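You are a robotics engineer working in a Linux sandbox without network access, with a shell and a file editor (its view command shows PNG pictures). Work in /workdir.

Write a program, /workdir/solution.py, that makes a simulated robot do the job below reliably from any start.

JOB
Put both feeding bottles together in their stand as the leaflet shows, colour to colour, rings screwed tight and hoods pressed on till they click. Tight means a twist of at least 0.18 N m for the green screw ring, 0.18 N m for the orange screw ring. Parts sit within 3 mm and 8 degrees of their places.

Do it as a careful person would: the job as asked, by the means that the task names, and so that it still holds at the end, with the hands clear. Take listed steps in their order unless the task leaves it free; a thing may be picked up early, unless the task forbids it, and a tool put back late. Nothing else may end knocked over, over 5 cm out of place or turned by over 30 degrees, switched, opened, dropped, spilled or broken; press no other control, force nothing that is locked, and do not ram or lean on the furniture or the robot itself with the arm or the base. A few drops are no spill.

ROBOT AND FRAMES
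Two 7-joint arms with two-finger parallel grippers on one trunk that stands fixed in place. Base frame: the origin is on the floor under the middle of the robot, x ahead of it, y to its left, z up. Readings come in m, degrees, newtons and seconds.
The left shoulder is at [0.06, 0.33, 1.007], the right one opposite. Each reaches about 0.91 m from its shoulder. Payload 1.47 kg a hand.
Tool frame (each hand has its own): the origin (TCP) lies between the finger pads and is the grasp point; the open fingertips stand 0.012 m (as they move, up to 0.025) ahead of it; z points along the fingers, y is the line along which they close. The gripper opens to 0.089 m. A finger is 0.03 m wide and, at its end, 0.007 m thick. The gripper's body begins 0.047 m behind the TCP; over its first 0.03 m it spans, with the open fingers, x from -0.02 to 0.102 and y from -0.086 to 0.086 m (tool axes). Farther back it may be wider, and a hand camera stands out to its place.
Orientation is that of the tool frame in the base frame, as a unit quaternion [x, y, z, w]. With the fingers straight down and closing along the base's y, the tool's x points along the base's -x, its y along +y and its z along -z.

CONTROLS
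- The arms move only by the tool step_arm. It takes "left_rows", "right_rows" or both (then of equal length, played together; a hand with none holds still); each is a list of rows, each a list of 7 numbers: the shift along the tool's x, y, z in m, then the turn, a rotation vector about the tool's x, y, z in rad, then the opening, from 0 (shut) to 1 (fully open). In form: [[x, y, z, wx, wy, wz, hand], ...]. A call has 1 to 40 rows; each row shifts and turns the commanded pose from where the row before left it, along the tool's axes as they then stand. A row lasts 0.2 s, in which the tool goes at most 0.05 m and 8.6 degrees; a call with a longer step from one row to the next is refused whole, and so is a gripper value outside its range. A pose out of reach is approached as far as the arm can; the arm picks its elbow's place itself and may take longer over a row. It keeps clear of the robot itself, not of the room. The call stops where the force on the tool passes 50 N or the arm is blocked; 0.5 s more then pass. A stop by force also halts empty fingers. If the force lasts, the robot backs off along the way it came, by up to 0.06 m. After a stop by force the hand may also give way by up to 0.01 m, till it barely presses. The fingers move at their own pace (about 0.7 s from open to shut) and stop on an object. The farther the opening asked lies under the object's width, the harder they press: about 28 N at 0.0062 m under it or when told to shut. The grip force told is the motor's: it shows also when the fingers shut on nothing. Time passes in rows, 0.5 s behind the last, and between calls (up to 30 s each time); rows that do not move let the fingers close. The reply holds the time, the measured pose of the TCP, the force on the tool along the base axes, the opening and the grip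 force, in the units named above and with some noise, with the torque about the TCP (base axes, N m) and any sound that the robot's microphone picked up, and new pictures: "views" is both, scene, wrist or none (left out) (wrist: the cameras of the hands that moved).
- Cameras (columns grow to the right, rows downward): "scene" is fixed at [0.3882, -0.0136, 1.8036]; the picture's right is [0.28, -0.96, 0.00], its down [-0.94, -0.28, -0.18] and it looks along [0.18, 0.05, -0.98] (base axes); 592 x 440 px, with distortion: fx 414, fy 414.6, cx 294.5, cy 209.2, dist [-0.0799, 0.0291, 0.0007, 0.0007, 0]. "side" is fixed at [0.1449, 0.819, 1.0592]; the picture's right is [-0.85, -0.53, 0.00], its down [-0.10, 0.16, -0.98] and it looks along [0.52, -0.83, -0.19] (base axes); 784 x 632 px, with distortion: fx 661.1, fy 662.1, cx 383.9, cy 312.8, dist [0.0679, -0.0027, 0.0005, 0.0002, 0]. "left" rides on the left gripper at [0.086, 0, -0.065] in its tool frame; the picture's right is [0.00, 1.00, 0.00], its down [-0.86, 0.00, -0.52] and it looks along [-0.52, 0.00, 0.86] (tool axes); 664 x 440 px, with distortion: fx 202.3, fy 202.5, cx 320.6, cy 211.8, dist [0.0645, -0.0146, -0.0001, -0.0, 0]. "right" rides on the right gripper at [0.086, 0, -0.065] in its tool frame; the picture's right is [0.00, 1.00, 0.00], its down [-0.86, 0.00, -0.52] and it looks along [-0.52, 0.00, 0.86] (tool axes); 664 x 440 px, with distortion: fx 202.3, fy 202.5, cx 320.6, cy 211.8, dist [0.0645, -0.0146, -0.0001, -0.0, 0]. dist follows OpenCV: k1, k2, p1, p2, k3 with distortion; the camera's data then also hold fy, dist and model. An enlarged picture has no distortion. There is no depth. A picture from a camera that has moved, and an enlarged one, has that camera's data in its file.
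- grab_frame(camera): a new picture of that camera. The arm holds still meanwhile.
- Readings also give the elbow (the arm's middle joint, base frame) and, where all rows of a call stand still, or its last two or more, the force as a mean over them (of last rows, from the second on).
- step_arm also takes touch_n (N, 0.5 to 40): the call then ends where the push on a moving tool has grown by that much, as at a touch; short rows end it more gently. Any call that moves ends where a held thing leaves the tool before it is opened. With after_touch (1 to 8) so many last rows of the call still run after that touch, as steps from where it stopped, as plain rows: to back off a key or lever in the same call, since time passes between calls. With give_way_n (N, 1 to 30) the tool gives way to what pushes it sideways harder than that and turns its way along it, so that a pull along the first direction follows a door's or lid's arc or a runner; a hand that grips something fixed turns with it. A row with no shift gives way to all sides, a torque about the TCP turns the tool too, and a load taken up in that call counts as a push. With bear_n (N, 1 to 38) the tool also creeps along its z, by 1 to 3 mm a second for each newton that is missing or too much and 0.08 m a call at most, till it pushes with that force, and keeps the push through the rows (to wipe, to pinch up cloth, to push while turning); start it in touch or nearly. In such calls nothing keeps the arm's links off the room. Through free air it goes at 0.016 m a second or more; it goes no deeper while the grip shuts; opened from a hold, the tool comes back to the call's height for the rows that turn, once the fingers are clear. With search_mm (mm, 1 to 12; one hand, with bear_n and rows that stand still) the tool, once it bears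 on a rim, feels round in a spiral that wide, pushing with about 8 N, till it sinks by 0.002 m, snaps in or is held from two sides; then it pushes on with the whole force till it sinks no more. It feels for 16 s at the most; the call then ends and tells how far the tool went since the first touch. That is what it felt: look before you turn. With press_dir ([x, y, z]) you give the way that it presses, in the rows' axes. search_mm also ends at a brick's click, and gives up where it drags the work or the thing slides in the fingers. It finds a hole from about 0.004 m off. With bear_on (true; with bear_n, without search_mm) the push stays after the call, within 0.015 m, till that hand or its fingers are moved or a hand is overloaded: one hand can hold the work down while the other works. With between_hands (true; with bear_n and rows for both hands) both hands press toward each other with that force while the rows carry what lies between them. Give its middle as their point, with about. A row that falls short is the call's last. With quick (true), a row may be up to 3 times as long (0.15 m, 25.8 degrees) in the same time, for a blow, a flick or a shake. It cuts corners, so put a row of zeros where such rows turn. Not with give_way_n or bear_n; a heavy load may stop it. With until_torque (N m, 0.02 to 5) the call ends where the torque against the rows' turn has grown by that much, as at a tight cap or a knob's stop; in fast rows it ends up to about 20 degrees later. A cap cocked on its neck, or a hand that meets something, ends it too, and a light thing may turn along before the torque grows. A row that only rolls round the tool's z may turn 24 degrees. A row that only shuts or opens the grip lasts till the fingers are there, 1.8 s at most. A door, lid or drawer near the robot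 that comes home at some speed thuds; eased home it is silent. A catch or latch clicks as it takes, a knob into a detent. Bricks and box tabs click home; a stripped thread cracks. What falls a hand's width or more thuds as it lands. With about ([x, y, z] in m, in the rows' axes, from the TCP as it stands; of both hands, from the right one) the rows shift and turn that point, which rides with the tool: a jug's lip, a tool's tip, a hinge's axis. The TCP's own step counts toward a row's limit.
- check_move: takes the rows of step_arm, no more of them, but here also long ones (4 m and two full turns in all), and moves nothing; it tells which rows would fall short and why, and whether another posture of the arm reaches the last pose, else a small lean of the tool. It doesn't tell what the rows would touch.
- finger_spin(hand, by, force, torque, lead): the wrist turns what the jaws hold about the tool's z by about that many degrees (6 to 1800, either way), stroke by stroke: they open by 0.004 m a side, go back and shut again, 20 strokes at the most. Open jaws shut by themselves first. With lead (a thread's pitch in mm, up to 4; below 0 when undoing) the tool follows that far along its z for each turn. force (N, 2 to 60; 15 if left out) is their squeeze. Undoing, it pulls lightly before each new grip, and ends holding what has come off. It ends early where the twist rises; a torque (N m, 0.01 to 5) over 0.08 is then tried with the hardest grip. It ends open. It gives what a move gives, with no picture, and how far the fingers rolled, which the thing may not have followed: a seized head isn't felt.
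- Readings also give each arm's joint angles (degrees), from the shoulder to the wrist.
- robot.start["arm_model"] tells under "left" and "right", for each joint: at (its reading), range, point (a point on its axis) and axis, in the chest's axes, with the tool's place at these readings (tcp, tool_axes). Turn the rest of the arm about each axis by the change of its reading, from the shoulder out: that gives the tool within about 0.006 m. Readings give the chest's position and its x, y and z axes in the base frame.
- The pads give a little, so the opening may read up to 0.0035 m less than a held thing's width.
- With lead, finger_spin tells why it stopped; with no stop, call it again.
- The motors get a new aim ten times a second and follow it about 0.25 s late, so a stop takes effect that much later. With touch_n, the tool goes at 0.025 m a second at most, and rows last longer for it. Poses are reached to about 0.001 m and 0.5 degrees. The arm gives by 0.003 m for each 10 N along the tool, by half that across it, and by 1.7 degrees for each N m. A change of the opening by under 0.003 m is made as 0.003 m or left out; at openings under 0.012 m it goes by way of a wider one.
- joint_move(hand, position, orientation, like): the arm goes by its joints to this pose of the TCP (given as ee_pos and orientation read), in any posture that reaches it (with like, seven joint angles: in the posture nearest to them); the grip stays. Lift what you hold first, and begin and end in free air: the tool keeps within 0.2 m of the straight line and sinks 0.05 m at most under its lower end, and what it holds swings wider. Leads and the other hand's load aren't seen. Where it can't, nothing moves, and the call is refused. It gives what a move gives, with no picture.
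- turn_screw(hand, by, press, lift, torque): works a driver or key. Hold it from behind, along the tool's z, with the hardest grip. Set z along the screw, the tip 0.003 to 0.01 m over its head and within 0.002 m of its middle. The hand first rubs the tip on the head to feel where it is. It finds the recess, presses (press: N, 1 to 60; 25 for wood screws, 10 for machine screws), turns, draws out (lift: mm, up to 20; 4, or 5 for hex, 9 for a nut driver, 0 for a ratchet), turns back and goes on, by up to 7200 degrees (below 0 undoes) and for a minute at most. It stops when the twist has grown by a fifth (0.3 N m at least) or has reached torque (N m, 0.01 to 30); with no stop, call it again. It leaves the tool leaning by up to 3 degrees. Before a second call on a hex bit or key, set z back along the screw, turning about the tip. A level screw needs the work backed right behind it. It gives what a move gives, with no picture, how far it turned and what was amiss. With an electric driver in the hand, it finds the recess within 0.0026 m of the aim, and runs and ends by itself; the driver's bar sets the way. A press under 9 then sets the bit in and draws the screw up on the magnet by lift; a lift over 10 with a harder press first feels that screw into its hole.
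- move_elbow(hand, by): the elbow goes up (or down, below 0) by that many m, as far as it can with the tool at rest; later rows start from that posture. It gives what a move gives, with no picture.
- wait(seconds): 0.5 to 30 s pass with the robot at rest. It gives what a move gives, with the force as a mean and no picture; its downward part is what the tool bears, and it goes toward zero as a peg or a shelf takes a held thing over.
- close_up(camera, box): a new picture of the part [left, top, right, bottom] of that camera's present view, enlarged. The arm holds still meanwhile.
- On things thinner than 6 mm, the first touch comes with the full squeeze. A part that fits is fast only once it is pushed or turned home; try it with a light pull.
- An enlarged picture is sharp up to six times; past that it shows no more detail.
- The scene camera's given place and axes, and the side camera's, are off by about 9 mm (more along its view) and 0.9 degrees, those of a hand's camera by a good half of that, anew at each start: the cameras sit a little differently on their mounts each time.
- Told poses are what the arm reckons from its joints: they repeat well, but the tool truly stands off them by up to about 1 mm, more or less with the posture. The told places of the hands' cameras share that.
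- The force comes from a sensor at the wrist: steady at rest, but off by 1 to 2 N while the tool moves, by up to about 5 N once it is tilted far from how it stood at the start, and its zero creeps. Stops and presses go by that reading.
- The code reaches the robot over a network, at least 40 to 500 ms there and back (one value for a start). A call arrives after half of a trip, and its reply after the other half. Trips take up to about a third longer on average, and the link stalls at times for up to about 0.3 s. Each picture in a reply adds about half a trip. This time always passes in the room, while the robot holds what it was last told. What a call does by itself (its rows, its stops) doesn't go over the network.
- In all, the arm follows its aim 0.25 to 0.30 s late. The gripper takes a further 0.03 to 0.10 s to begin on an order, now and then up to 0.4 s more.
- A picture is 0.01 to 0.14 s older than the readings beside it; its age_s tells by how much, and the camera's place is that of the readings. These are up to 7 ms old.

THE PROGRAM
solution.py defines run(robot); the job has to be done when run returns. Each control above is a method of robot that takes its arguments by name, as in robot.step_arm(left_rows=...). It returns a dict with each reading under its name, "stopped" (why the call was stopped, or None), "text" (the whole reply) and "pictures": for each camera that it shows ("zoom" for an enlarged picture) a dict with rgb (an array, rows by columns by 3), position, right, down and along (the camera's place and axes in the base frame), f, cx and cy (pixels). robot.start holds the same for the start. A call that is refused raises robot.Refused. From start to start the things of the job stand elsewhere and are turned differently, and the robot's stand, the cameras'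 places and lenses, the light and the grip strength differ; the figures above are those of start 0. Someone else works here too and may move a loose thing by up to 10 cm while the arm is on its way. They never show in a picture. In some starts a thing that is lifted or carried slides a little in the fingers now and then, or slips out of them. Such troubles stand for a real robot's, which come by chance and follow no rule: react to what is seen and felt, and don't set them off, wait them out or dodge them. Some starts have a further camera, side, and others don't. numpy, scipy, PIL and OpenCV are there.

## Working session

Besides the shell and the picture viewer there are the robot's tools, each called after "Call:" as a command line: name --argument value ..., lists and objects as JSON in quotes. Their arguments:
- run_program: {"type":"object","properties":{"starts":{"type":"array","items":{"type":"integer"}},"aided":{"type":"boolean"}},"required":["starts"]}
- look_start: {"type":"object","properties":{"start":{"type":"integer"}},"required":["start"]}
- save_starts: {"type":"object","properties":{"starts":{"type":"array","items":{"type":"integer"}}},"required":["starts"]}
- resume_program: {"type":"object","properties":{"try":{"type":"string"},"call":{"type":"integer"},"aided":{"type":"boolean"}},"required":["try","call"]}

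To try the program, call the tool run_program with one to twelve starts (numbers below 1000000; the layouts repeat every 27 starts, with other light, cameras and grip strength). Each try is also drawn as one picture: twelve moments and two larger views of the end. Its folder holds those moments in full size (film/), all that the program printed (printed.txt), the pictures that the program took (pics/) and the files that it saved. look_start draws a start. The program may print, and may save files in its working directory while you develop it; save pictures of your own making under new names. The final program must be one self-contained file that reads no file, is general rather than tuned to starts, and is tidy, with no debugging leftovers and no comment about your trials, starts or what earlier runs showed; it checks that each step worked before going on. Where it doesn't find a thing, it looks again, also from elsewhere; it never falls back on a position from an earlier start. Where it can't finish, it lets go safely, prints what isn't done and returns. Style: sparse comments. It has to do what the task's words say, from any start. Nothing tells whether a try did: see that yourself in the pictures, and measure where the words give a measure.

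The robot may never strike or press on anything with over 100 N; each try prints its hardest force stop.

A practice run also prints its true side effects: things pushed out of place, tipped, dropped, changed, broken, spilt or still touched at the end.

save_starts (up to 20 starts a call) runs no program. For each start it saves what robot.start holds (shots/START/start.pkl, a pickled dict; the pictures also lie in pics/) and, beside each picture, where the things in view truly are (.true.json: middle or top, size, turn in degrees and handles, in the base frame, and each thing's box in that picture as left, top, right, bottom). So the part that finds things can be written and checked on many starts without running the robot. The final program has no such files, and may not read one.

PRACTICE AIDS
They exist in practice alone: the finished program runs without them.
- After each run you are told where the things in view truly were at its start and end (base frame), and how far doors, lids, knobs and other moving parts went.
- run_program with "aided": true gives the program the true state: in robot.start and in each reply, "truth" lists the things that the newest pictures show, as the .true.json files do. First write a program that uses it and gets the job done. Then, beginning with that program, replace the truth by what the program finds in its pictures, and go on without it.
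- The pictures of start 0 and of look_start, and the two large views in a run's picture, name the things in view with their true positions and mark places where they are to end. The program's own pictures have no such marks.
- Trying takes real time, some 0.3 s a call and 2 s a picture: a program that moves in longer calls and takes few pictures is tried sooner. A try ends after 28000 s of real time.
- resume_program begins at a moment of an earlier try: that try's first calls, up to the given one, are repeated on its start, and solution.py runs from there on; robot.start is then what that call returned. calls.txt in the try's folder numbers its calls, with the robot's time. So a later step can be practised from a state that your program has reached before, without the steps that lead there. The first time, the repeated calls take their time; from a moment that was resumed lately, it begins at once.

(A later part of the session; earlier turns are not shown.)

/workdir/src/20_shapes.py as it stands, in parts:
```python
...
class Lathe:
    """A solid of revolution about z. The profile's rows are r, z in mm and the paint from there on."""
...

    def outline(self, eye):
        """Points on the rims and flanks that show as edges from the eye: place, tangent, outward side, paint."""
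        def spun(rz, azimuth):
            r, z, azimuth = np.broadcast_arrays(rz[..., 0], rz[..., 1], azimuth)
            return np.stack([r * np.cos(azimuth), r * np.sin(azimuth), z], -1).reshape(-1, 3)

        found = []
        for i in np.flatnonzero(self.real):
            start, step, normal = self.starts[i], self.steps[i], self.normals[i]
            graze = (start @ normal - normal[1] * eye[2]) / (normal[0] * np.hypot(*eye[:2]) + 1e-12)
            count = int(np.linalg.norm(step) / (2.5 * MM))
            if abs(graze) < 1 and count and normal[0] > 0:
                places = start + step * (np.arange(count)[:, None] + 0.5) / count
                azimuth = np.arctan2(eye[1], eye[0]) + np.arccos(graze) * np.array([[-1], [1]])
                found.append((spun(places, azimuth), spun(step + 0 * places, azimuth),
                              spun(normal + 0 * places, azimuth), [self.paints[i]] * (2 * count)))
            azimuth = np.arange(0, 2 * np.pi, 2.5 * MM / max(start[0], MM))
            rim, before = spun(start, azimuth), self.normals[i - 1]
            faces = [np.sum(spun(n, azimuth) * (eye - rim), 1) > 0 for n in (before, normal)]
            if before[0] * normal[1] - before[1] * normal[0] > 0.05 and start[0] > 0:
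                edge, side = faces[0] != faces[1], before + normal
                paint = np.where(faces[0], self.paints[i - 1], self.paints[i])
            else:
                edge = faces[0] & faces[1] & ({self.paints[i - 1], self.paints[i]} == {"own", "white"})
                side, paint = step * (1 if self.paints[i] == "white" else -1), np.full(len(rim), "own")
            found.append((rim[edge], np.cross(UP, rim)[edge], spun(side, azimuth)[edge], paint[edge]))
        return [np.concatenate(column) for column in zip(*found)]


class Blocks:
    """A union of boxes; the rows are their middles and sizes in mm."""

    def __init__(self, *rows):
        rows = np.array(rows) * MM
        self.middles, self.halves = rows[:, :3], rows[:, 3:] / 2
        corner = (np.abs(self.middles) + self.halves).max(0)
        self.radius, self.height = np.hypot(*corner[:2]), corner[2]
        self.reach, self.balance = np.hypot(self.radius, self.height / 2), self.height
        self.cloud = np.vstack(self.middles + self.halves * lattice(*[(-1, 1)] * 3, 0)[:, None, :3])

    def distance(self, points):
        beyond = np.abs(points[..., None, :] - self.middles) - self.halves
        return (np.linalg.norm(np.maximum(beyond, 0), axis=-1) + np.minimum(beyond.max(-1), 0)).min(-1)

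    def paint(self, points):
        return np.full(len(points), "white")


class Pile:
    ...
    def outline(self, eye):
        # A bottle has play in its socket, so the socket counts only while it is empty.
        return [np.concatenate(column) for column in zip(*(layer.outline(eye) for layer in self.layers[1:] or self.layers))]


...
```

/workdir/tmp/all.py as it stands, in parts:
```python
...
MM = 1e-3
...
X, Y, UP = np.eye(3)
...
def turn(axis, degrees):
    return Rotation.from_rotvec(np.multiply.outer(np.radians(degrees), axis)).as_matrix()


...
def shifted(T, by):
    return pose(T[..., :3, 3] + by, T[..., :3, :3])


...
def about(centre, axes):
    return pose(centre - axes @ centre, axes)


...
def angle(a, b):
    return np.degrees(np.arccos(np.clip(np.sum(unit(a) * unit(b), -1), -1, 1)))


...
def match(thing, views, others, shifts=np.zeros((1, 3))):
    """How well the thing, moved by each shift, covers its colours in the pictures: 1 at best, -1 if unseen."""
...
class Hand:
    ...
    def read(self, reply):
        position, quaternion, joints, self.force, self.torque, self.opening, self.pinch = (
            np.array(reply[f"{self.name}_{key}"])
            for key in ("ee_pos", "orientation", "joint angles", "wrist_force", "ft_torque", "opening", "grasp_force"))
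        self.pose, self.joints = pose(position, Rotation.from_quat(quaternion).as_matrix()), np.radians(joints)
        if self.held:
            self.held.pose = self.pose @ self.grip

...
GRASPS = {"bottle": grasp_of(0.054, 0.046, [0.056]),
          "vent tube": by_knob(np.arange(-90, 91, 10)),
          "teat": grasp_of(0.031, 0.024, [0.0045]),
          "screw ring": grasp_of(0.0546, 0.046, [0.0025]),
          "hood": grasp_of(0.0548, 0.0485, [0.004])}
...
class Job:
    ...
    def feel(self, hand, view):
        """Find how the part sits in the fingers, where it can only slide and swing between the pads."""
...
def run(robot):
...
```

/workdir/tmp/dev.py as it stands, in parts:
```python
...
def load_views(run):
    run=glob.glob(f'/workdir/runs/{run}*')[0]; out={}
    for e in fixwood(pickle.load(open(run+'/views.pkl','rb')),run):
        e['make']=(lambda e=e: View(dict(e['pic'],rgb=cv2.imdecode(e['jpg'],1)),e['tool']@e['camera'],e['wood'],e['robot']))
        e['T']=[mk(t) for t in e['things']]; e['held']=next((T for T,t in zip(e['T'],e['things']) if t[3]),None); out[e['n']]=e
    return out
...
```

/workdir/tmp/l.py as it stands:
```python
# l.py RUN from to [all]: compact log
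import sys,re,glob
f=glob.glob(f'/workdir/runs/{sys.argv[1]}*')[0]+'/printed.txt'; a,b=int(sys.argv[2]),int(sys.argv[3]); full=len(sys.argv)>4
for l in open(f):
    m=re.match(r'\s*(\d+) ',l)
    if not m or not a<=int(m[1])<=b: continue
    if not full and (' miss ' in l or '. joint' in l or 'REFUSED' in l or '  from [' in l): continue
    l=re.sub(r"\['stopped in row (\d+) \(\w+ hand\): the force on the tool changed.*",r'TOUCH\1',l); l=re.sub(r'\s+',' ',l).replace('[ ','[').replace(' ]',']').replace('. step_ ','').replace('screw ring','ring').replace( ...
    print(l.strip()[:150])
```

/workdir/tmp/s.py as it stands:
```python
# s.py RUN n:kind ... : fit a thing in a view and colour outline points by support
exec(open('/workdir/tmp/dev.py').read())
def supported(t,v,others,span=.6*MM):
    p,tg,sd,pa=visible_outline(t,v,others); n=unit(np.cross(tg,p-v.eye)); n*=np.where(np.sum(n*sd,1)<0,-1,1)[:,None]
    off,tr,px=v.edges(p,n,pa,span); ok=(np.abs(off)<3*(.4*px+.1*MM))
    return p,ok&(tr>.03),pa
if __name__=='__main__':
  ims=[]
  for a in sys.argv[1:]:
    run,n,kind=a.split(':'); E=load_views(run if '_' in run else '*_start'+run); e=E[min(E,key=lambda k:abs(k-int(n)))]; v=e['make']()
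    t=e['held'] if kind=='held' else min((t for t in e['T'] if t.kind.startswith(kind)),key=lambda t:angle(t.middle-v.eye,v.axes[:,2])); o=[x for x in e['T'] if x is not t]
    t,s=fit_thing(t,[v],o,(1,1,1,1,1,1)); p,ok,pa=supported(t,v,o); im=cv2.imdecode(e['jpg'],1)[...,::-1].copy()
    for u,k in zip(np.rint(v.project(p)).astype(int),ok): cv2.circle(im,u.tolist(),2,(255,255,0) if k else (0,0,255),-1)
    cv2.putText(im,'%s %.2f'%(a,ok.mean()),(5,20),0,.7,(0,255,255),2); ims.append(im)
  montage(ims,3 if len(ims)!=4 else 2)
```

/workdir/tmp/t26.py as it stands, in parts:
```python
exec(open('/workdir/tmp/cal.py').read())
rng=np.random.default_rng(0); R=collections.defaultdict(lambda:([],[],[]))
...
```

Call:
run_program --starts '[97,105,106,107,108,109,111,112]' --aided true

```text
start 97: the program ran to its end; ended at 1481 s after 866 calls; force stops 0; side effects: fb green teat on the floor; picture: runs/025_start97/film.png
truly, at the start (base frame, m): bottle stand middle [0.732, -0.179, 0.757], turned -106.0 degrees; green feeding bottle middle [0.611, -0.059, 0.799], turned 98.0 degrees; vent tube middle [0.807, -0.026, 0.755], turned 56.0 degrees; teat middle [0.567, -0.178, 0.761], turned 90.0 degrees; orange feeding bottle middle [0.545, -0.26, 0.799], turned 59.0 degrees; vent tube middle [0.819, -0.244, 0.754], turned -122.0 degrees; teat middle [0.574, -0.408, 0.761], turned -46.0 degrees; green screw ring middle [0.567, 0.037, 0.75], turned 135.0 degrees; green hood middle [0.753, -0.426, 0.765], turned -52.0 degrees; orange screw ring middle [0.685, -0.331, 0.75], turned -143.0 degrees; orange hood middle [0.606, 0.122, 0.765], turned -86.0 degrees; drip rack middle [0.724, 0.034, 0.774], turned -63.0 degrees; cone sieve middle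 [0.615, -0.57, 0.774], turned -90.0 degrees
truly, at the end (base frame, m): bottle stand middle [0.733, -0.18, 0.757], turned -105.0 degrees; green feeding bottle middle [0.746, -0.136, 0.809], turned 82.0 degrees; vent tube middle [0.722, -0.224, 0.845], turned 48.0 degrees; teat middle [-0.282, -0.059, 0.013], turned -33.0 degrees; orange feeding bottle middle [0.721, -0.224, 0.809], turned 59.0 degrees; vent tube middle [0.746, -0.136, 0.845], turned -158.0 degrees; teat middle [0.746, -0.137, 0.892], turned -43.0 degrees; green screw ring middle [0.746, -0.136, 0.866], turned -49.0 degrees; green hood middle [0.746, -0.136, 0.895], turned -6.0 degrees; orange screw ring middle [0.721, -0.224, 0.866], turned 55.0 degrees; orange hood middle [0.721, -0.224, 0.895], turned -117.0 degrees; cone sieve middle [0.615, -0.57, 0.774], turned -90.0 degrees
                                                                                                                                                                                                                                                                                                                                                                                                                                                                                                                                                                                                                                                                                                                                                                                                                                                                                                                                                                                                                                                                                                                                                                                                                                                                                                                                                                                                                                                                                                                                                                                             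                                                                                                                                                                                                                                                                                                                                                                                                                                                                                                                                                                                                                                          
END calls 866 real 2168 cpu 175 ['135:the blue vent tube is not where it was', '265:the blue vent tube did not go down onto its seat', '286:the blue vent tube did not go down onto its seat', '359:the tan teat has slipped out', '421:the tan teat has slipped out', '462:the stand is not to be seen', '502:no teat for the orange stack is to be seen']

start 105: the program ran to its end; ended at 1254 s after 795 calls; force stops 0; side effects: none; picture: runs/025_start105/film.png
truly, at the start (base frame, m): bottle stand middle [0.718, 0.166, 0.757], turned 161.0 degrees; green feeding bottle middle [0.695, -0.109, 0.799], turned -76.0 degrees; vent tube middle [0.622, 0.423, 0.754], turned -96.0 degrees; teat middle [0.6, 0.058, 0.761], turned -93.0 degrees; orange feeding bottle middle [0.516, -0.037, 0.799], turned 150.0 degrees; vent tube middle [0.712, 0.016, 0.754], turned 148.0 degrees; teat middle [0.615, -0.056, 0.761], turned -115.0 degrees; green screw ring middle [0.565, 0.329, 0.75], turned -80.0 degrees; green hood middle [0.6, -0.173, 0.765], turned 165.0 degrees; orange screw ring middle [0.511, 0.111, 0.75], turned 97.0 degrees; orange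 hood middle [0.563, 0.212, 0.765], turned 102.0 degrees; drip rack middle [0.661, 0.34, 0.774], turned -90.0 degrees; cone sieve middle [0.565, -0.37, 0.774], turned -90.0 degrees
truly, at the end (base frame, m): bottle stand middle [0.717, 0.167, 0.757], turned 160.0 degrees; green feeding bottle middle [0.761, 0.151, 0.809], turned -63.0 degrees; vent tube middle [0.76, 0.151, 0.845], turned 2.0 degrees; teat middle [0.761, 0.151, 0.892], turned -75.0 degrees; orange feeding bottle middle [0.674, 0.182, 0.809], turned -162.0 degrees; vent tube middle [0.674, 0.183, 0.845], turned 133.0 degrees; teat middle [0.675, 0.182, 0.892], turned 40.0 degrees; green screw ring middle [0.761, 0.151, 0.866], turned 95.0 degrees; green hood middle [0.761, 0.151, 0.895], turned -165.0 degrees; orange screw ring middle [0.674, 0.182, 0.866], turned -58.0 degrees; orange hood middle [0.674, 0.182, 0.895], turned 57.0 degrees; cone sieve middle [0.565, -0.37, 0.774], turned -90.0 degrees; pulp cup middle [0.565, -0.48, 0.769], turned -90.0 degrees; berry press crank middle [0.574, -0.602, 0.762], turned -84.0 degrees; drip rack middle [0.661, 0.34, 0.774], turned -90.0 degrees
                                                                                                                                                                                                                                                                                                                                                                                                                                                                                                                                                                                                                                                                                                                                                                                                                                                                                                                                                                                                                                                                                                                                                                                                                                                                 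                                                                                                                                                                                                                                                                                                                                                                                                                                                                                                                                                                                                                                                                                                                                                                                                                                                                                                                                                                                                             
END calls 795 real 2000 cpu 142 ['187:the tan teat has slipped out', '246:no hand can bring the tan teat to the stand', '267:no hand can bring the tan teat to the stand', '290:no hand can bring the tan teat to the stand', '313:no hand can bring the tan teat to the stand', '375:the tan teat has slipped out']

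start 106: the program ran to its end; ended at 1176 s after 757 calls; force stops 0; side effects: none; picture: runs/025_start106/film.png
truly, at the start (base frame, m): bottle stand middle [0.56, -0.042, 0.757], turned -76.0 degrees; green feeding bottle middle [0.615, -0.368, 0.799], turned 8.0 degrees; vent tube middle [0.49, 0.112, 0.754], turned 145.0 degrees; teat middle [0.379, -0.159, 0.761], turned 23.0 degrees; orange feeding bottle middle [0.524, -0.316, 0.799], turned 165.0 degrees; vent tube middle [0.633, 0.267, 0.754], turned 29.0 degrees; teat middle [0.599, -0.215, 0.761], turned -21.0 degrees; green screw ring middle [0.446, 0.03, 0.75], turned -106.0 degrees; green hood middle [0.384, -0.324, 0.765], turned 10.0 degrees; orange screw ring middle [0.374, -0.067, 0.75], turned -111.0 degrees; orange hood middle [0.365, 0.192, 0.765], turned 141.0 degrees; drip rack middle [0.568, 0.157, 0.774], turned -94.0 degrees; leaflet middle [0.763, -0.037, 0.873], turned -94.0 degrees; cone sieve middle [0.415, -0.52, 0.774], turned -90.0 degrees; press bowl middle [0.579, -0.5, 0.773], turned -12.0 degrees
truly, at the end (base frame, m): bottle stand middle [0.562, -0.043, 0.757], turned -75.0 degrees; green feeding bottle middle [0.551, 0.001, 0.809], turned 23.0 degrees; vent tube middle [0.574, -0.087, 0.845], turned -125.0 degrees; teat middle [0.552, 0.001, 0.892], turned 24.0 degrees; orange feeding bottle middle [0.575, -0.087, 0.809], turned -152.0 degrees; vent tube middle [0.552, 0.001, 0.845], turned 1.0 degrees; teat middle [0.575, -0.087, 0.892], turned 127.0 degrees; green screw ring middle [0.551, 0.001, 0.866], turned 63.0 degrees; green hood middle [0.551, 0.001, 0.895], turned 40.0 degrees; orange screw ring middle [0.575, -0.087, 0.866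], turned 63.0 degrees; orange hood middle [0.575, -0.087, 0.895], turned 111.0 degrees; cone sieve middle [0.415, -0.52, 0.774], turned -90.0 degrees; pulp cup middle [0.415, -0.63, 0.769], turned -90.0 degrees; press bowl middle [0.579, -0.5, 0.773], turned -12.0 degrees
                                                                                                                                                                                                                                                                                                                                                                                                                                                                                                                                                                                                                                                                                                                                                                                                                                                                                                                                                                                                                                                                                                                                                                                                                                                                                                                                                                                                                                                                                                                                                                                                                                                                                                                                                                                                                                                                                                                                                                                                                                                                                                                                                                                                              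                                                                
END calls 757 real 1852 cpu 144 ['203:the tan teat has slipped out', '264:no hand can bring the tan teat to the stand', '289:no hand can bring the tan teat to the stand', '314:no hand can bring the tan teat to the stand', '338:no hand can bring the tan teat to the stand', '401:the tan teat has slipped out']

start 107: the program ran to its end; ended at 856 s after 533 calls; force stops 0; side effects: none; picture: runs/025_start107/film.png
truly, at the start (base frame, m): bottle stand middle [0.524, 0.109, 0.757], turned -87.0 degrees; green feeding bottle middle [0.429, -0.24, 0.799], turned -4.0 degrees; vent tube middle [0.672, -0.02, 0.754], turned 3.0 degrees; teat middle [0.413, 0.136, 0.761], turned 42.0 degrees; orange feeding bottle middle [0.674, -0.184, 0.799], turned -70.0 degrees; vent tube middle [0.577, -0.171, 0.754], turned 23.0 degrees; teat middle [0.495, -0.149, 0.761], turned -82.0 degrees; green screw ring middle [0.393, -0.146, 0.75], turned -61.0 degrees; green hood middle [0.491, -0.321, 0.765], turned 13.0 degrees; orange screw ring middle [0.634, -0.337, 0.75], turned 135.0 degrees; orange hood middle [0.589, -0.039, 0.765], turned -170.0 degrees; drip rack middle [0.65, 0.18, 0.774], turned -90.0 degrees; cone sieve middle [0.465, -0.52, 0.774], turned -90.0 degrees
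truly, at the end (base frame, m): bottle stand middle [0.525, 0.109, 0.757], turned -87.0 degrees; green feeding bottle middle [0.522, 0.155, 0.809], turned 26.0 degrees; vent tube middle [0.522, 0.155, 0.845], turned -79.0 degrees; teat middle [0.617, -0.183, 0.752], turned -100.0 degrees; orange feeding bottle middle [0.527, 0.063, 0.809], turned -40.0 degrees; vent tube middle [0.527, 0.063, 0.845], turned -99.0 degrees; teat middle [0.522, 0.155, 0.892], turned -52.0 degrees; green screw ring middle [0.393, -0.146, 0.75], turned -61.0 degrees; green hood middle [0.491, -0.321, 0.765], turned 13.0 degrees; orange screw ring middle [0.634, -0.337, 0.75], turned 135.0 degrees; orange hood middle [0.589, -0.039, 0.765], turned -170.0 degrees; cone sieve middle [0.465, -0.52, 0.774], turned -90.0 degrees; pulp cup middle [0.465, -0.63, 0.769], turned -90.0 degrees; press bowl middle [0.629, -0.5, 0.773], turned -12.0 degrees
                                                                                                                                                                                                                                                                                                                                                                                                                                                                                                                                                                                                                                                                                                                                                                                                                                                                                                                                                                                                                                                                                                                                                                                                                                                                                                                                                                                                                                                                                                                     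                                                                                                                                                                                                                                                                                                                                                                                                                                                                                                                              
END calls 533 real 1076 cpu 101 ['165:the orange stack is not where it was', '220:the blue vent tube did not go down onto its seat', '309:the tan teat has slipped out', '337:stopped (right hand): the held thing left the tool; the commanded pose', '389:the tan teat is not seen in the fingers', '418:no hand can bring the tan teat to the stand', '481:no hand can bring the tan teat to the stand', '502:no hand can bring the tan teat to the stand', '507:the tan teat has moved', '530:no hand can bring the tan teat to the stand']

start 108: the program ran to its end; ended at 815 s after 535 calls; force stops 0; side effects: none; picture: runs/025_start108/film.png
truly, at the start (base frame, m): bottle stand middle [0.697, 0.043, 0.757], turned -90.0 degrees; green feeding bottle middle [0.725, -0.13, 0.799], turned -113.0 degrees; vent tube middle [0.818, 0.337, 0.754], turned -113.0 degrees; teat middle [0.573, 0.071, 0.761], turned 170.0 degrees; orange feeding bottle middle [0.692, -0.252, 0.799], turned -37.0 degrees; vent tube middle [0.56, 0.277, 0.754], turned -111.0 degrees; teat middle [0.551, -0.14, 0.761], turned -24.0 degrees; green screw ring middle [0.593, 0.142, 0.75], turned 9.0 degrees; green hood middle [0.536, -0.239, 0.765], turned -180.0 degrees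; orange screw ring middle [0.589, -0.037, 0.75], turned 135.0 degrees; orange hood middle [0.641, 0.241, 0.765], turned -7.0 degrees; cone sieve middle [0.565, -0.42, 0.774], turned -90.0 degrees; drip rack middle [0.736, 0.269, 0.774], turned -86.0 degrees
truly, at the end (base frame, m): bottle stand middle [0.698, 0.043, 0.757], turned -90.0 degrees; green feeding bottle middle [0.698, 0.089, 0.809], turned -98.0 degrees; vent tube middle [0.699, -0.003, 0.845], turned 91.0 degrees; teat middle [0.699, -0.003, 0.892], turned 115.0 degrees; orange feeding bottle middle [0.698, -0.003, 0.809], turned -4.0 degrees; vent tube middle [0.699, 0.089, 0.845], turned -17.0 degrees; teat middle [0.699, 0.089, 0.892], turned 8.0 degrees; green screw ring middle [0.593, 0.142, 0.75], turned 9.0 degrees; green hood middle [0.536, -0.239, 0.765], turned -180.0 degrees; orange screw ring middle [0.589, -0.037, 0.75], turned 135.0 degrees; orange hood middle [0.641, 0.241, 0.765], turned -7.0 degrees; cone sieve middle [0.565, -0.42, 0.774], turned -90.0 degrees; pulp cup middle [0.565, -0.53, 0.769], turned -90.0 degrees; berry press crank middle [0.574, -0.652, 0.762], turned -84.0 degrees
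                                                                                                                                                                                                                                                                                                                                                                                                                                                                                                                                                                                                                                                                                                                                                                                                                                                                                                                                                                                                                                                                                                                                                                                                                                                                                                                                                                                                                                                                                                                                                                                                                                                                                                                                                                                                                                                                                                                                                                                                                                                                                                                                                          
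END calls 535 real 1041 cpu 151 ['218:the tan teat has slipped out', '278:no hand can bring the tan teat to the stand', '299:no hand can bring the tan teat to the stand', '313:stopped in row 5 (left hand): the held thing left the tool; the comman', '372:the tan teat has slipped out', '413:the stand is not to be seen', '453:the stand is not to be seen', '493:the stand is not to be seen', '533:the stand is not to be seen']

start 109: the program ran to its end; ended at 1246 s after 698 calls; force stops 0; side effects: none; picture: runs/025_start109/film.png
truly, at the start (base frame, m): bottle stand middle [0.658, 0.137, 0.757], turned -94.0 degrees; green feeding bottle middle [0.675, -0.03, 0.799], turned 12.0 degrees; vent tube middle [0.763, 0.422, 0.753], turned 25.0 degrees; teat middle [0.539, 0.188, 0.761], turned 129.0 degrees; orange feeding bottle middle [0.687, -0.119, 0.799], turned -119.0 degrees; vent tube middle [0.664, 0.428, 0.754], turned -50.0 degrees; teat middle [0.468, 0.243, 0.761], turned -157.0 degrees; green screw ring middle [0.518, 0.103, 0.75], turned 109.0 degrees; green hood middle [0.561, -0.097, 0.765], turned -115.0 degrees; orange screw ring middle [0.499, 0.009, 0.75], turned 110.0 degrees; orange hood middle [0.506, 0.363, 0.765], turned -41.0 degrees; cone sieve middle [0.515, -0.37, 0.774], turned -90.0 degrees; press bowl middle [0.679, -0.35, 0.773], turned -12.0 degrees
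truly, at the end (base frame, m): bottle stand middle [0.658, 0.137, 0.757], turned -94.0 degrees; green feeding bottle middle [0.661, 0.183, 0.809], turned 26.0 degrees; vent tube middle [0.656, 0.09, 0.845], turned 63.0 degrees; teat middle [0.656, 0.09, 0.892], turned 117.0 degrees; orange feeding bottle middle [0.656, 0.091, 0.809], turned -104.0 degrees; vent tube middle [0.661, 0.184, 0.845], turned 123.0 degrees; teat middle [0.662, 0.184, 0.892], turned -157.0 degrees; green screw ring middle [0.518, 0.103, 0.75], turned 109.0 degrees; green hood middle [0.561, -0.097, 0.765], turned -115.0 degrees; orange screw ring middle [0.499, 0.009, 0.75], turned 110.0 degrees; orange hood middle [0.506, 0.363, 0.765], turned -41.0 degrees; cone sieve middle [0.515, -0.37, 0.774], turned -90.0 degrees; pulp cup middle [0.515, -0.48, 0.769], turned -90.0 degrees; berry press crank middle [0.524, -0.602, 0.762], turned -84.0 degrees; juice cup middle [0.515, -0.72, 0.769], turned -90.0 degrees
                                                                                                                                                                                                                                                                                                                                                                                                                                                                                                                                                                                                                                                                                                                                                                                                                                                                                                                                                                                                                                                                                                                                                                                                                                                                                                                                                                                                                                                   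                                                                                                                                                                                                                                                                                                                                                                                                                                                                                                                                 
END calls 698 real 1505 cpu 230 ['215:the tan teat has slipped out', '280:the tan teat has moved', '310:the fingers did not close on the tan teat', '348:the fingers did not close on the tan teat', '423:the fingers did not close on the tan teat', '448:no hand can bring the tan teat to the stand', '472:no hand can bring the tan teat to the stand', '493:no hand can bring the tan teat to the stand', '517:no hand can bring the tan teat to the stand', '577:the tan teat has slipped out', '616:the stand is not to be seen', '656:the stand is not to be seen', '696:the stand is not to be seen']

start 111: the program ran to its end; ended at 1491 s after 816 calls; force stops 0; side effects: fb orange teat on the floor; picture: runs/025_start111/film.png
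truly, at the start (base frame, m): bottle stand middle [0.648, 0.056, 0.757], turned -2.0 degrees; green feeding bottle middle [0.527, -0.1, 0.799], turned -82.0 degrees; vent tube middle [0.521, 0.206, 0.754], turned 125.0 degrees; teat middle [0.788, 0.059, 0.761], turned 59.0 degrees; orange feeding bottle middle [0.74, -0.095, 0.799], turned -128.0 degrees; vent tube middle [0.854, 0.308, 0.754], turned -55.0 degrees; teat middle [0.531, -0.262, 0.761], turned -89.0 degrees; green screw ring middle [0.507, 0.034, 0.75], turned -18.0 degrees; green hood middle [0.532, -0.185, 0.765], turned 163.0 degrees; orange screw ring middle [0.613, -0.092, 0.75], turned -75.0 degrees; orange hood middle [0.628, 0.206, 0.765], turned -46.0 degrees
truly, at the end (base frame, m): bottle stand middle [0.648, 0.056, 0.757], turned -2.0 degrees; green feeding bottle middle [0.602, 0.057, 0.809], turned -68.0 degrees; vent tube middle [0.602, 0.056, 0.845], turned 106.0 degrees; teat middle [0.602, 0.057, 0.892], turned 110.0 degrees; orange feeding bottle middle [0.695, 0.054, 0.809], turned -117.0 degrees; vent tube middle [0.695, 0.055, 0.845], turned 160.0 degrees; teat middle [1.18, -0.579, 0.013], turned -151.0 degrees; green screw ring middle [0.602, 0.057, 0.872], turned -14.0 degrees; green hood middle [0.532, -0.185, 0.765], turned 163.0 degrees; orange screw ring middle [0.613, -0.092, 0.75], turned -75.0 degrees; orange hood middle [0.628, 0.206, 0.765], turned -46.0 degrees; cone sieve middle [0.565, -0.47, 0.774], turned -90.0 degrees; pulp cup middle [0.565, -0.58, 0.769], turned -90.0 degrees
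                                                                                                                                                                                                                                                                                                                                                                                                                                                                                                                                                                                                                                                                                                                                                                                                                                                                                                                                                                                                                                                                                                                                                                                                                                                                                                                                                                                                                                                                                                                                                                                                                                                                                                                                                                                                                                                                                            
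END calls 816 real 1718 cpu 235 ['226:the tan teat is not where it was', '291:the tan teat has slipped out', '359:the tan teat has slipped out', '429:the tan teat has slipped out', '468:no teat for the orange stack is to be seen', '536:no screw ring for the orange stack is to be seen', '574:no screw ring for the orange stack is to be seen', '614:no screw ring for the orange stack is to be seen', '654:no screw ring for the orange stack is to be seen', '694:no screw ring for the orange stack is to be seen', '734:no screw ring for the orange stack is to be seen', '774:no screw ring for the orange stack is to be seen', '814:no screw ring for the orange stack is to be seen']

start 112: the program ran to its end; ended at 1602 s after 965 calls; force stops 0; side effects: none; picture: runs/025_start112/film.png
truly, at the start (base frame, m): bottle stand middle [0.652, 0.137, 0.757], turned 65.0 degrees; green feeding bottle middle [0.7, -0.014, 0.799], turned 18.0 degrees; vent tube middle [0.676, 0.331, 0.753], turned -29.0 degrees; teat middle [0.531, 0.165, 0.761], turned -155.0 degrees; orange feeding bottle middle [0.592, -0.14, 0.799], turned -79.0 degrees; vent tube middle [0.712, 0.422, 0.754], turned -41.0 degrees; teat middle [0.604, -0.023, 0.761], turned 146.0 degrees; green screw ring middle [0.48, 0.31, 0.75], turned -93.0 degrees; green hood middle [0.43, -0.102, 0.765], turned 74.0 degrees; orange screw ring middle [0.536, -0.227, 0.75], turned -76.0 degrees; orange hood middle [0.398, 0.146, 0.765], turned -23.0 degrees; drip rack middle [0.621, 0.348, 0.774], turned -107.0 degrees; cone sieve middle [0.465, -0.37, 0.774], turned -90.0 degrees
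truly, at the end (base frame, m): bottle stand middle [0.654, 0.138, 0.757], turned 65.0 degrees; green feeding bottle middle [0.634, 0.096, 0.809], turned 33.0 degrees; vent tube middle [0.674, 0.179, 0.845], turned 30.0 degrees; teat middle [0.674, 0.179, 0.892], turned 145.0 degrees; orange feeding bottle middle [0.674, 0.179, 0.809], turned -19.0 degrees; vent tube middle [0.635, 0.095, 0.845], turned 119.0 degrees; teat middle [0.635, 0.096, 0.892], turned 157.0 degrees; green screw ring middle [0.634, 0.096, 0.866], turned 79.0 degrees; green hood middle [0.634, 0.096, 0.895], turned 88.0 degrees; orange screw ring middle [0.674, 0.179, 0.866], turned 138.0 degrees; orange hood middle [0.674, 0.179, 0.895], turned 18.0 degrees; cone sieve middle [0.465, -0.37, 0.774], turned -90.0 degrees; pulp cup middle [0.465, -0.48, 0.769], turned -90.0 degrees; berry press crank middle [0.474, -0.602, 0.762], turned -84.0 degrees; drip rack middle [0.621, 0.348, 0.774], turned -107.0 degrees; press bowl middle [0.629, -0.35, 0.773], turned -12.0 degrees
                                                                                                                                                                                                                                                                                                                                                                                                                                                                                                                                                                                                                                                                                                                                                                                                                                                                                                                                                                                                                                                                                                                                                                                                                                                                                                                                                                                       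                                                                                                                                                                                                                                                                                                                                                                                                                                                                                                                                                                                                                                                                                                          
END calls 965 real 2396 cpu 235 ['145:the blue vent tube has moved', '255:the tan teat has slipped out', '314:no hand can bring the tan teat to the stand', '335:no hand can bring the tan teat to the stand', '358:no hand can bring the tan teat to the stand', '367:the tan teat is not where it was', '430:the tan teat has slipped out', '469:the stand is not to be seen', '509:the stand is not to be seen', '868:stopped (left hand): the held thing left the tool; the commanded pose ']
```

```bash
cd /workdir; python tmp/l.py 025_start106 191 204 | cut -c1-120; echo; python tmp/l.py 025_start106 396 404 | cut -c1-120
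```

```text
191 r 1 [380.2 -158.8 817.5] F [0.1 -0.7 -0.3] Tz 0.01 op 41.2 0.1
192 r 17 [379.9 -158.1 769.2] F [0.3 -0.8 -0.2] Tz 0.00 op 41.2 0.0
193 r 2 [379.8 -158.2 769.3] F [0.2 -0.9 -0.2] Tz 0.00 op 25.6 5.1
194 r 10 [379.8 -158.5 814.8] F [0. -1. -0.2] Tz 0.00 op 25.6 5.1
195 r 4 [379.1 -158.5 869.4] F [0.2 -0.8 -0.3] Tz 0.00 op 25.6 5.8
196 fit teat sup 0.86 n 43 mv [-0. -0.1 0.2] 0.1 err [0.5 0.3 -0.1] tilt 0.2/0
196 fit teat sup 0.90 n 46 mv [0.2 0.1 0.6] 0.2 err [0.7 0.4 0.3] tilt 0.1/0
196 > seat right green stack
199 fit teat sup 0.85 n 46 mv [-0.1 0.1 0.] 0.0 err [0.4 1.1 0.4] tilt 0.2/0
199 fit teat sup 0.81 n 42 mv [-0.2 -0.2 -1.] 2.3 err [0.2 0.7 -0.6] tilt 2.4/0
199 fit green stack sup 0.83 n 259 mv [0.3 1.5 0.] 0.0 err [0.3 0.7 0.] tilt 0.0/0
200 r 1 [550.2 2.7 980.] F [0.1 -0.6 -0.2] Tz 0.00 op 25.6 5.6
201 r 2 [550.8 2.4 922.8] F [0. -0.5 0.1] Tz 0.01 op 25.6 5.3
202 r 2 [550.8 2.1 922.3] F [0.1 -0.5 -0.2] Tz 0.00 op 28.3 0.1
203 !! TROUBLE the teat has slipped out
203 > recover
204 r 5 [550.9 2. 964.9] F [0.1 -0.8 -0.2] Tz 0.00 op 28.3 0.0
204 > survey

397 fit teat sup 0.83 n 46 mv [-0.1 0. 0.] 0.1 err [-0.5 -0.8 -0.2] tilt 0.1/0
397 fit teat sup 0.82 n 44 mv [-0.4 0. -0.2] 1.4 err [-0.8 -0.8 -0.4] tilt 1.4/0
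397 fit orange stack sup 0.90 n 258 mv [-1.1 -0.1 0.] 0.0 err [0.1 1.5 0.] tilt 0.0/0
398 l 1 [572.1 -86.7 979.3] F [0.2 -0.3 0.] Tz 0.00 op 25.6 5.7
399 l 2 [572.6 -86.5 924.1] F [0. -0.3 0.4] Tz 0.00 op 25.6 5.6
400 l 2 [572.5 -86.4 923.8] F [0.2 -0.3 0.5] Tz 0.00 op 27.9 0.1
401 !! TROUBLE the teat has slipped out
401 > recover
402 l 5 [572.4 -87.3 964.9] F [0.3 -0.1 -0.1] Tz -0.01 op 27.9 0.2
402 > survey
```

```bash
cd /workdir; cat > tmp/k.py <<'E'
# k.py RUN a b : log with only the last fit of each picture
import subprocess,sys,re
L=subprocess.run(['python','/workdir/tmp/l.py',*sys.argv[1:]],capture_output=True,text=True).stdout.split('\n')
for l,n in zip(L,L[1:]+['']):
    if ' fit ' in l and l.split(' sup')[0]==n.split(' sup')[0]: continue
    if re.match(r'\d+ [lr] \d',l) and 'TOUCH' not in l and 'stopped' not in l and 'heard' not in l: continue
    print(re.sub(r' Tz \S+| q\[.*\]','',l)[:125])
E
python tmp/k.py 025_start97 234 302; python tmp/k.py 025_start107 196 222
```

```text
235 fit vent sup 0.95 n 117 mv [0.3 -2. -0.1] 1.9 err [0.5 -1.6 -0.4] tilt 74.0/74
237 fit vent sup 0.83 n 110 mv [-0.9 -0.1 -1.1] 4.4 err [-0.5 -1.7 -1.5] tilt 78.5/74
243 fit vent sup 1.00 n 29 mv [4. 1.8 4.5] 2.0 err [-3.8 -2.3 -4.9] tilt 72.5/74
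243 > seat right orange stack
249 fit vent sup 1.00 n 29 mv [0.1 -0. 0.1] 0.0 err [2.9 0.8 -5.2] tilt 0.1/2
249 fit orange stack sup 0.64 n 160 mv [1.8 1.6 0.] 0.0 err [3.5 -1.5 0.] tilt 0.0/0
252 fit vent sup 1.00 n 29 mv [-0. -0. 0.1] 0.0 err [2.4 1.1 -5.4] tilt 0.2/2
252 fit orange stack sup 0.66 n 154 mv [-0.7 -1.3 0.] 0.0 err [3.3 -1. 0.] tilt 0.0/0
254 r 37 [710.1 -226.1 893.7] F [0.3 -0.6 0.7] op 20.7 24.3 TOUCH37
255 fit vent sup 1.00 n 27 mv [-0. -0. 0.1] 0.1 err [2.6 0.7 -4.9] tilt 0.6/2
256 r 13 [710.5 -226.4 894.] F [0.3 -0.5 2.2] op 20.7 24.6 TOUCH9
257 fit vent sup 1.00 n 18 mv [-0. 0. 0.] 0.0 err [3. 0.6 -4.8] tilt 0.3/2
258 r 15 [710.6 -225.8 893.5] F [0.2 -0.6 1.8] op 20.7 24.9 TOUCH13
259 fit vent sup 1.00 n 16 mv [-0. 0. 0.] 0.0 err [2.7 0.5 -5.] tilt 0.4/2
260 r 15 [712.2 -226.1 893.6] F [-0.4 -0.5 2.8] op 20.7 24.7 TOUCH12
261 fit vent sup 1.00 n 18 mv [0.1 -0. 0.] 0.1 err [2.1 0.1 -5.1] tilt 0.1/2
262 r 14 [710.8 -227.1 893.2] F [-0.1 -0.4 1.4] op 20.7 24.4 TOUCH14
263 fit vent sup 1.00 n 20 mv [0. -0. 0.1] 0.1 err [3.3 0.3 -5.] tilt 0.5/1
264 r 16 [709.6 -226.2 893.5] F [0.6 -0.8 2.3] op 20.7 25.0 TOUCH16
265 fit vent sup 1.00 n 27 mv [0. 0. 0.1] 0.2 err [2.8 0. -4.8] tilt 0.4/1
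265 !! TROUBLE the vent did not go down onto its seat
265 > recover
267 > add vent tube orange stack
267 > seat right orange stack
270 fit vent sup 1.00 n 28 mv [0. -0. 0.1] 0.1 err [2.9 -0.4 -4.5] tilt 0.2/2
270 fit orange stack sup 0.68 n 158 mv [-0.5 -0.2 0.] 0.0 err [2.7 -2.4 0.] tilt 0.0/0
273 fit vent sup 1.00 n 28 mv [-0. 0. 0.] 0.1 err [3.1 -0.7 -4.8] tilt 0.2/2
273 fit orange stack sup 0.63 n 154 mv [-0.3 -0.1 0.] 0.0 err [2.1 -1.9 0.] tilt 0.0/0
275 r 37 [710. -224.2 893.6] F [0. -0.7 0.7] op 20.5 24.3 TOUCH37
276 fit vent sup 1.00 n 26 mv [-0. 0. 0.1] 0.1 err [3.2 -0.9 -4.6] tilt 0.3/2
277 r 14 [711.8 -223.7 893.6] F [0.2 -1.3 2.7] op 20.5 24.3 TOUCH11
278 fit vent sup 1.00 n 18 mv [0. -0. 0.] 0.1 err [3.2 -1.1 -4.4] tilt 0.5/1
279 r 15 [710.7 -223.4 893.4] F [-0.1 -0.9 1.1] op 20.5 24.7 TOUCH12
280 fit vent sup 1.00 n 21 mv [0.1 0. 0.1] 0.0 err [2.7 -0.8 -4.4] tilt 0.1/1
281 r 16 [712.2 -225.1 893.4] F [-0.4 0. 2.4] op 20.5 24.7 TOUCH13
282 fit vent sup 1.00 n 18 mv [0. -0. 0.] 0.1 err [2.1 -1.6 -4.6] tilt 0.4/1
283 r 15 [710.5 -225.1 893.4] F [0. -0.1 3.1] op 20.5 24.3 TOUCH10
284 fit vent sup 1.00 n 23 mv [0. -0. 0.1] 0.2 err [2.6 -0.7 -4.8] tilt 0.5/1
285 r 17 [710.1 -223.7 893.5] F [0.3 -1.2 1.4] op 20.5 24.6 TOUCH9
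286 fit vent sup 1.00 n 26 mv [0.1 0. 0.2] 0.3 err [2.8 -0.8 -4.3] tilt 0.3/1
286 !! TROUBLE the vent did not go down onto its seat
286 > recover
288 > add vent tube orange stack
288 > put_down right orange stack
293 fit vent sup 1.00 n 26 mv [-0. 0.1 0.] 0.2 err [-2. -3.7 -4.4] tilt 74.0/75
298 > pick left tilt 80 cost 23 w21 vent

198 white rack [651. 180. 774.] err [0.9 0.4 0.5] tilt 0.0/0
198 white plate [525. 110. 744.] err [-0.4 0.8 -13.] tilt 0.0/0
198 vent [628. -74. 1052.] err [-1.4 0.3 1.] tilt 58.1/55
198 teat [414. 137. 761.] err [0.8 1. -0.] tilt 0.0/0
198 teat [495. -149. 761.] err [-0.4 -0.1 0.] tilt 0.0/0
198 green ring [393. -145. 750.] err [0.3 1.1 0.5] tilt 0.0/0
198 orange ring [633. -337. 751.] err [-1. 0.1 0.5] tilt 0.0/0
198 green hood [490. -320. 765.] err [-0.7 1.1 -0.] tilt 0.0/0
198 orange hood [589. -38. 765.] err [-0. 1.1 -0.] tilt 0.0/0
198 green stack [522. 156. 811.] err [-0.3 0.9 0.] tilt 0.0/0
198 orange stack [527. 64. 804.] err [-0.4 0.7 0.] tilt 0.0/0
198 > add vent tube orange stack
198 > seat right orange stack
204 fit vent sup 1.00 n 29 mv [-1.5 1.5 -0.6] 1.4 err [0.2 0.2 -1.3] tilt 1.4/3
204 fit orange stack sup 0.93 n 88 mv [0. 0.2 -0.] 0.0 err [-0.3 0.9 0.] tilt 0.0/0
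207 fit vent sup 0.97 n 29 mv [-0. 0. -0.] 0.0 err [-0.3 0.5 -0.6] tilt 0.1/2
207 fit orange stack sup 0.62 n 50 mv [-0.7 1.9 0.] 0.0 err [2.5 -15.1 0.] tilt 0.0/0
209 r 37 [537.3 54.8 892.8] F [0.1 0.2 0.7] op 20.3 26.4 TOUCH33
210 fit vent sup 1.00 n 19 mv [0.1 -0.3 -0.] 0.0 err [-4.4 4.7 -8.] tilt 3.9/2
212 fit vent sup 1.00 n 10 mv [-0. -0. -0.] 0.0 err [-3.6 3.6 -8.4] tilt 0.3/2
214 fit vent sup 0.92 n 12 mv [-0.1 0. 0.] 0.0 err [-4. 4. -8.2] tilt 0.2/2
216 fit vent sup 1.00 n 17 mv [0. -0.1 -0.] 0.1 err [-3.5 3.6 -8.6] tilt 0.3/2
218 fit vent sup 0.92 n 12 mv [-0.1 0. 0.] 0.0 err [-3.9 4.3 -8.8] tilt 0.3/2
220 fit vent sup 1.00 n 18 mv [0. -0. -0.] 0.0 err [-3.7 4.2 -8.8] tilt 0.3/2
220 !! TROUBLE the vent did not go down onto its seat
220 > recover
222 > add vent tube orange stack
222 > put_down right orange stack
```

```bash
cd /workdir; grep -E "> pick.*vent" runs/025_start{97,107}/printed.txt | sed -E 's/ +/ /g; s/q\[.*\]//; s/.*start//' ; python tmp/k.py 025_start107 158 165; python tmp/s.py 97:243:held 97:252:stack 97:255:held 107:165:stack 107:207:stack 107:210:held
```

```text
97/printed.txt:108 > pick right tilt -60 cost 26 w8  blue vent tube
97/printed.txt:130 > pick right tilt -20 cost 20 w21  blue vent tube
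97/printed.txt:177 > pick right tilt -20 cost 21 w21  blue vent tube
97/printed.txt:210 > pick right slant tilt 105 cost 55 w41  blue vent tube
97/printed.txt:231 > pick right tilt 80 cost 18 w21  blue vent tube
97/printed.txt:298 > pick left tilt 80 cost 23 w21  blue vent tube
107/printed.txt:111 > pick left tilt 90 cost 21 w21  blue vent tube
107/printed.txt:141 > pick right tilt 80 cost 21 w21  blue vent tube
107/printed.txt:230 > pick right tilt 80 cost 21 w21  blue vent tube
162 fit vent sup 1.00 n 32 mv [0. -0. -0.] 0.1 err [0.4 0. -0.3] tilt 0.2/0
162 fit orange stack sup 0.85 n 98 mv [1.7 2.5 0.] 0.0 err [1.4 1.8 0.] tilt 0.0/0
165 fit vent sup 1.00 n 32 mv [0. -0. -0.] 0.0 err [1.2 -0. -0.4] tilt 0.1/0
165 fit orange stack sup 0.71 n 55 mv [0.1 1.1 0.] 0.0 err [-0.9 -5.8 0.] tilt 0.0/0
165 !! TROUBLE the orange stack is not where it was
165 > recover
```

View /workdir/tmp/a.png

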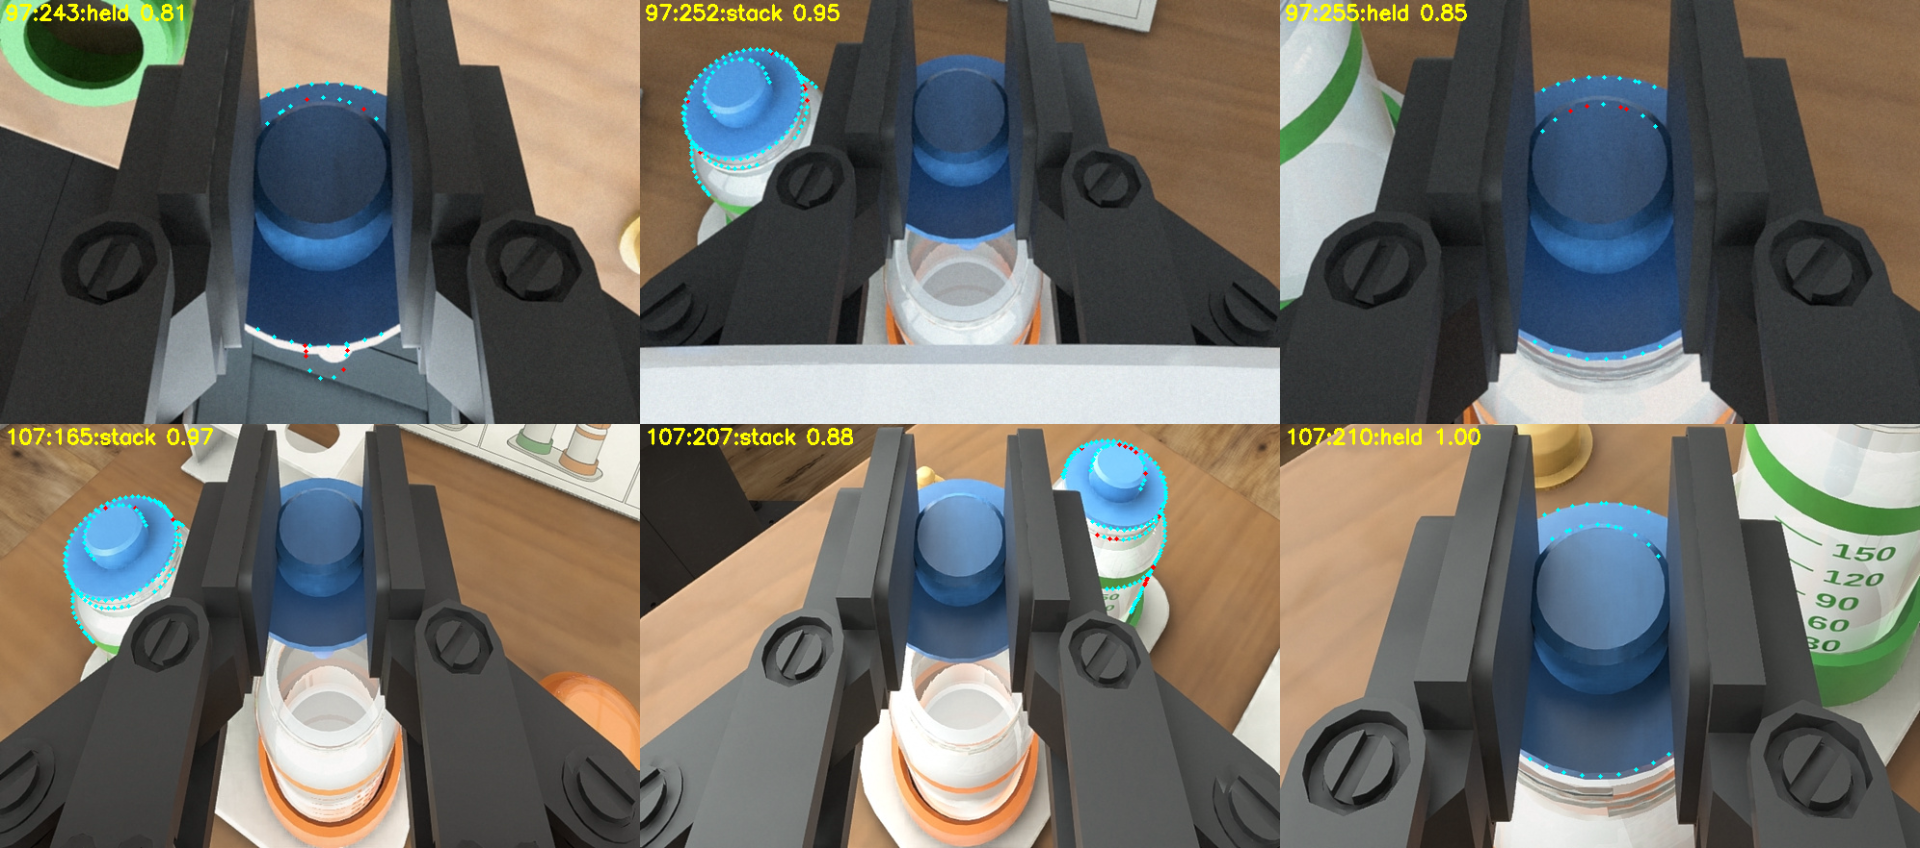

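```bash
cd /workdir; cat > tmp/t35.py <<'E'
# in-hand estimator on saved views, against the truth
exec(open('/workdir/tmp/cal.py').read())
import types
CRE=float(sys.argv[1]); src=open('/workdir/src/20_shapes.py').read()
if CRE<1:
    import textwrap; a=src.index('    def outline(self, eye):'); b=src.index('class Blocks')
    code=textwrap.dedent(src[a:b]).replace("edge, side = faces[0] != faces[1], before + normal","edge, side = (faces[0] != faces[1]) | (faces[0] & (before @ normal < np.cos(np.radians(%f)))), before + normal"%(CRE*100)); exec(code); Lathe.outline=outline
rng=np.random.default_rng(0); R=collections.defaultdict(list)
for run in sorted(glob.glob('/workdir/runs/025*')):
  for e in load_views(run.split('/')[-1]).values():
    t=e['held']
    if not t or e['pic']['f']<420: continue
    name={'bottle':t.colour+' feeding bottle','teat':'teat','vent tube':'vent tube'}.get(t.kind,str(t)); C=[x for x in e['truth'] if x['name']==name]
    if not C: continue
    x=min(C,key=lambda x:np.linalg.norm(x['centre']-t.middle))
    if x['tilt']>4 or np.linalg.norm(x['centre']-t.middle)>.02 or (t.kind!='vent tube' and rng.random()>.4): continue
    v=e['make'](); T=e['tool']; true=np.array(x['centre']); others=[o for o in e['T'] if o is not t]
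    P=shifted(t.pose,true-t.middle); P=shifted(about(T[:3,3],turn(T[:3,1],rng.normal(0,3)))@P,T[:3,:3]@(rng.normal(0,1.5*MM,3)*(1,0,1)))
    t.pose=P; hand=types.SimpleNamespace(grips=lambda g:True,grasp=GRASPS[t.kind],held=t,pose=T,opening=e['opening']); job=Job.__new__(Job); job.scene=types.SimpleNamespace(things=lambda *b:others)
    _f=fit_thing; S=[]
    def fit_thing(*a,**k):
        r=_f(*a,**k); S.append(r[1]); return r
    try: job.feel(hand,v); err=np.linalg.norm(t.middle-true)/MM
    except Trouble: err=99
    fit_thing=_f
    tilt=angle(T[:3,2],-t.axis)*np.sign(T[:3,0]@t.axis); R[t.kind+(' endon' if t.kind=='vent tube' and tilt>30 else '')].append((err,max(S),abs(angle(t.axis,UP)-x['tilt'])))
for k,a in R.items(): a=np.array(a); print(CRE,k,len(a),'err',np.percentile(a[:,0],(50,90,100)),'sup',np.percentile(a[:,1],(0,10,50)),'tilt',np.percentile(a[:,2],(50,90,100)))
E
(python tmp/t35.py 1 > /tmp/o1.txt & python tmp/t35.py .25 > /tmp/o2.txt; wait); sort -k2,3 /tmp/o1.txt /tmp/o2.txt
```

```text
0.25 hood 6 err [1.12 3.82 4.05] sup [0.7  0.73 0.78] tilt [0.98 4.34 5.42]
1.0 hood 6 err [1.26 3.61 5.14] sup [0.75 0.77 0.81] tilt [0.89 4.49 4.9 ]
0.25 screw ring 15 err [0.82 1.49 1.67] sup [0.75 0.82 0.91] tilt [ 0.87  9.71 14.19]
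1.0 screw ring 15 err [0.81 1.56 1.84] sup [0.83 0.88 0.96] tilt [0.68 0.93 1.05]
0.25 teat 29 err [0.98 2.11 3.52] sup [0.78 0.81 0.88] tilt [1.31 3.23 4.81]
1.0 teat 29 err [1.09 2.46 2.65] sup [0.64 0.86 0.93] tilt [0.74 2.91 4.  ]
0.25 vent tube 9 err [1.34 2.33 4.24] sup [0.69 0.85 0.93] tilt [0.97 3.26 6.89]
0.25 vent tube endon 56 err [ 1.16  7.64 99.  ] sup [0.53 0.67 0.89] tilt [ 0.62  3.46 21.74]
1.0 vent tube 9 err [1.63 3.77 5.92] sup [0.75 0.85 1.  ] tilt [1.32 4.29 4.8 ]
1.0 vent tube endon 56 err [ 1.53  5.41 15.65] sup [0.58 0.66 0.89] tilt [ 1.11  5.82 35.3 ]
```

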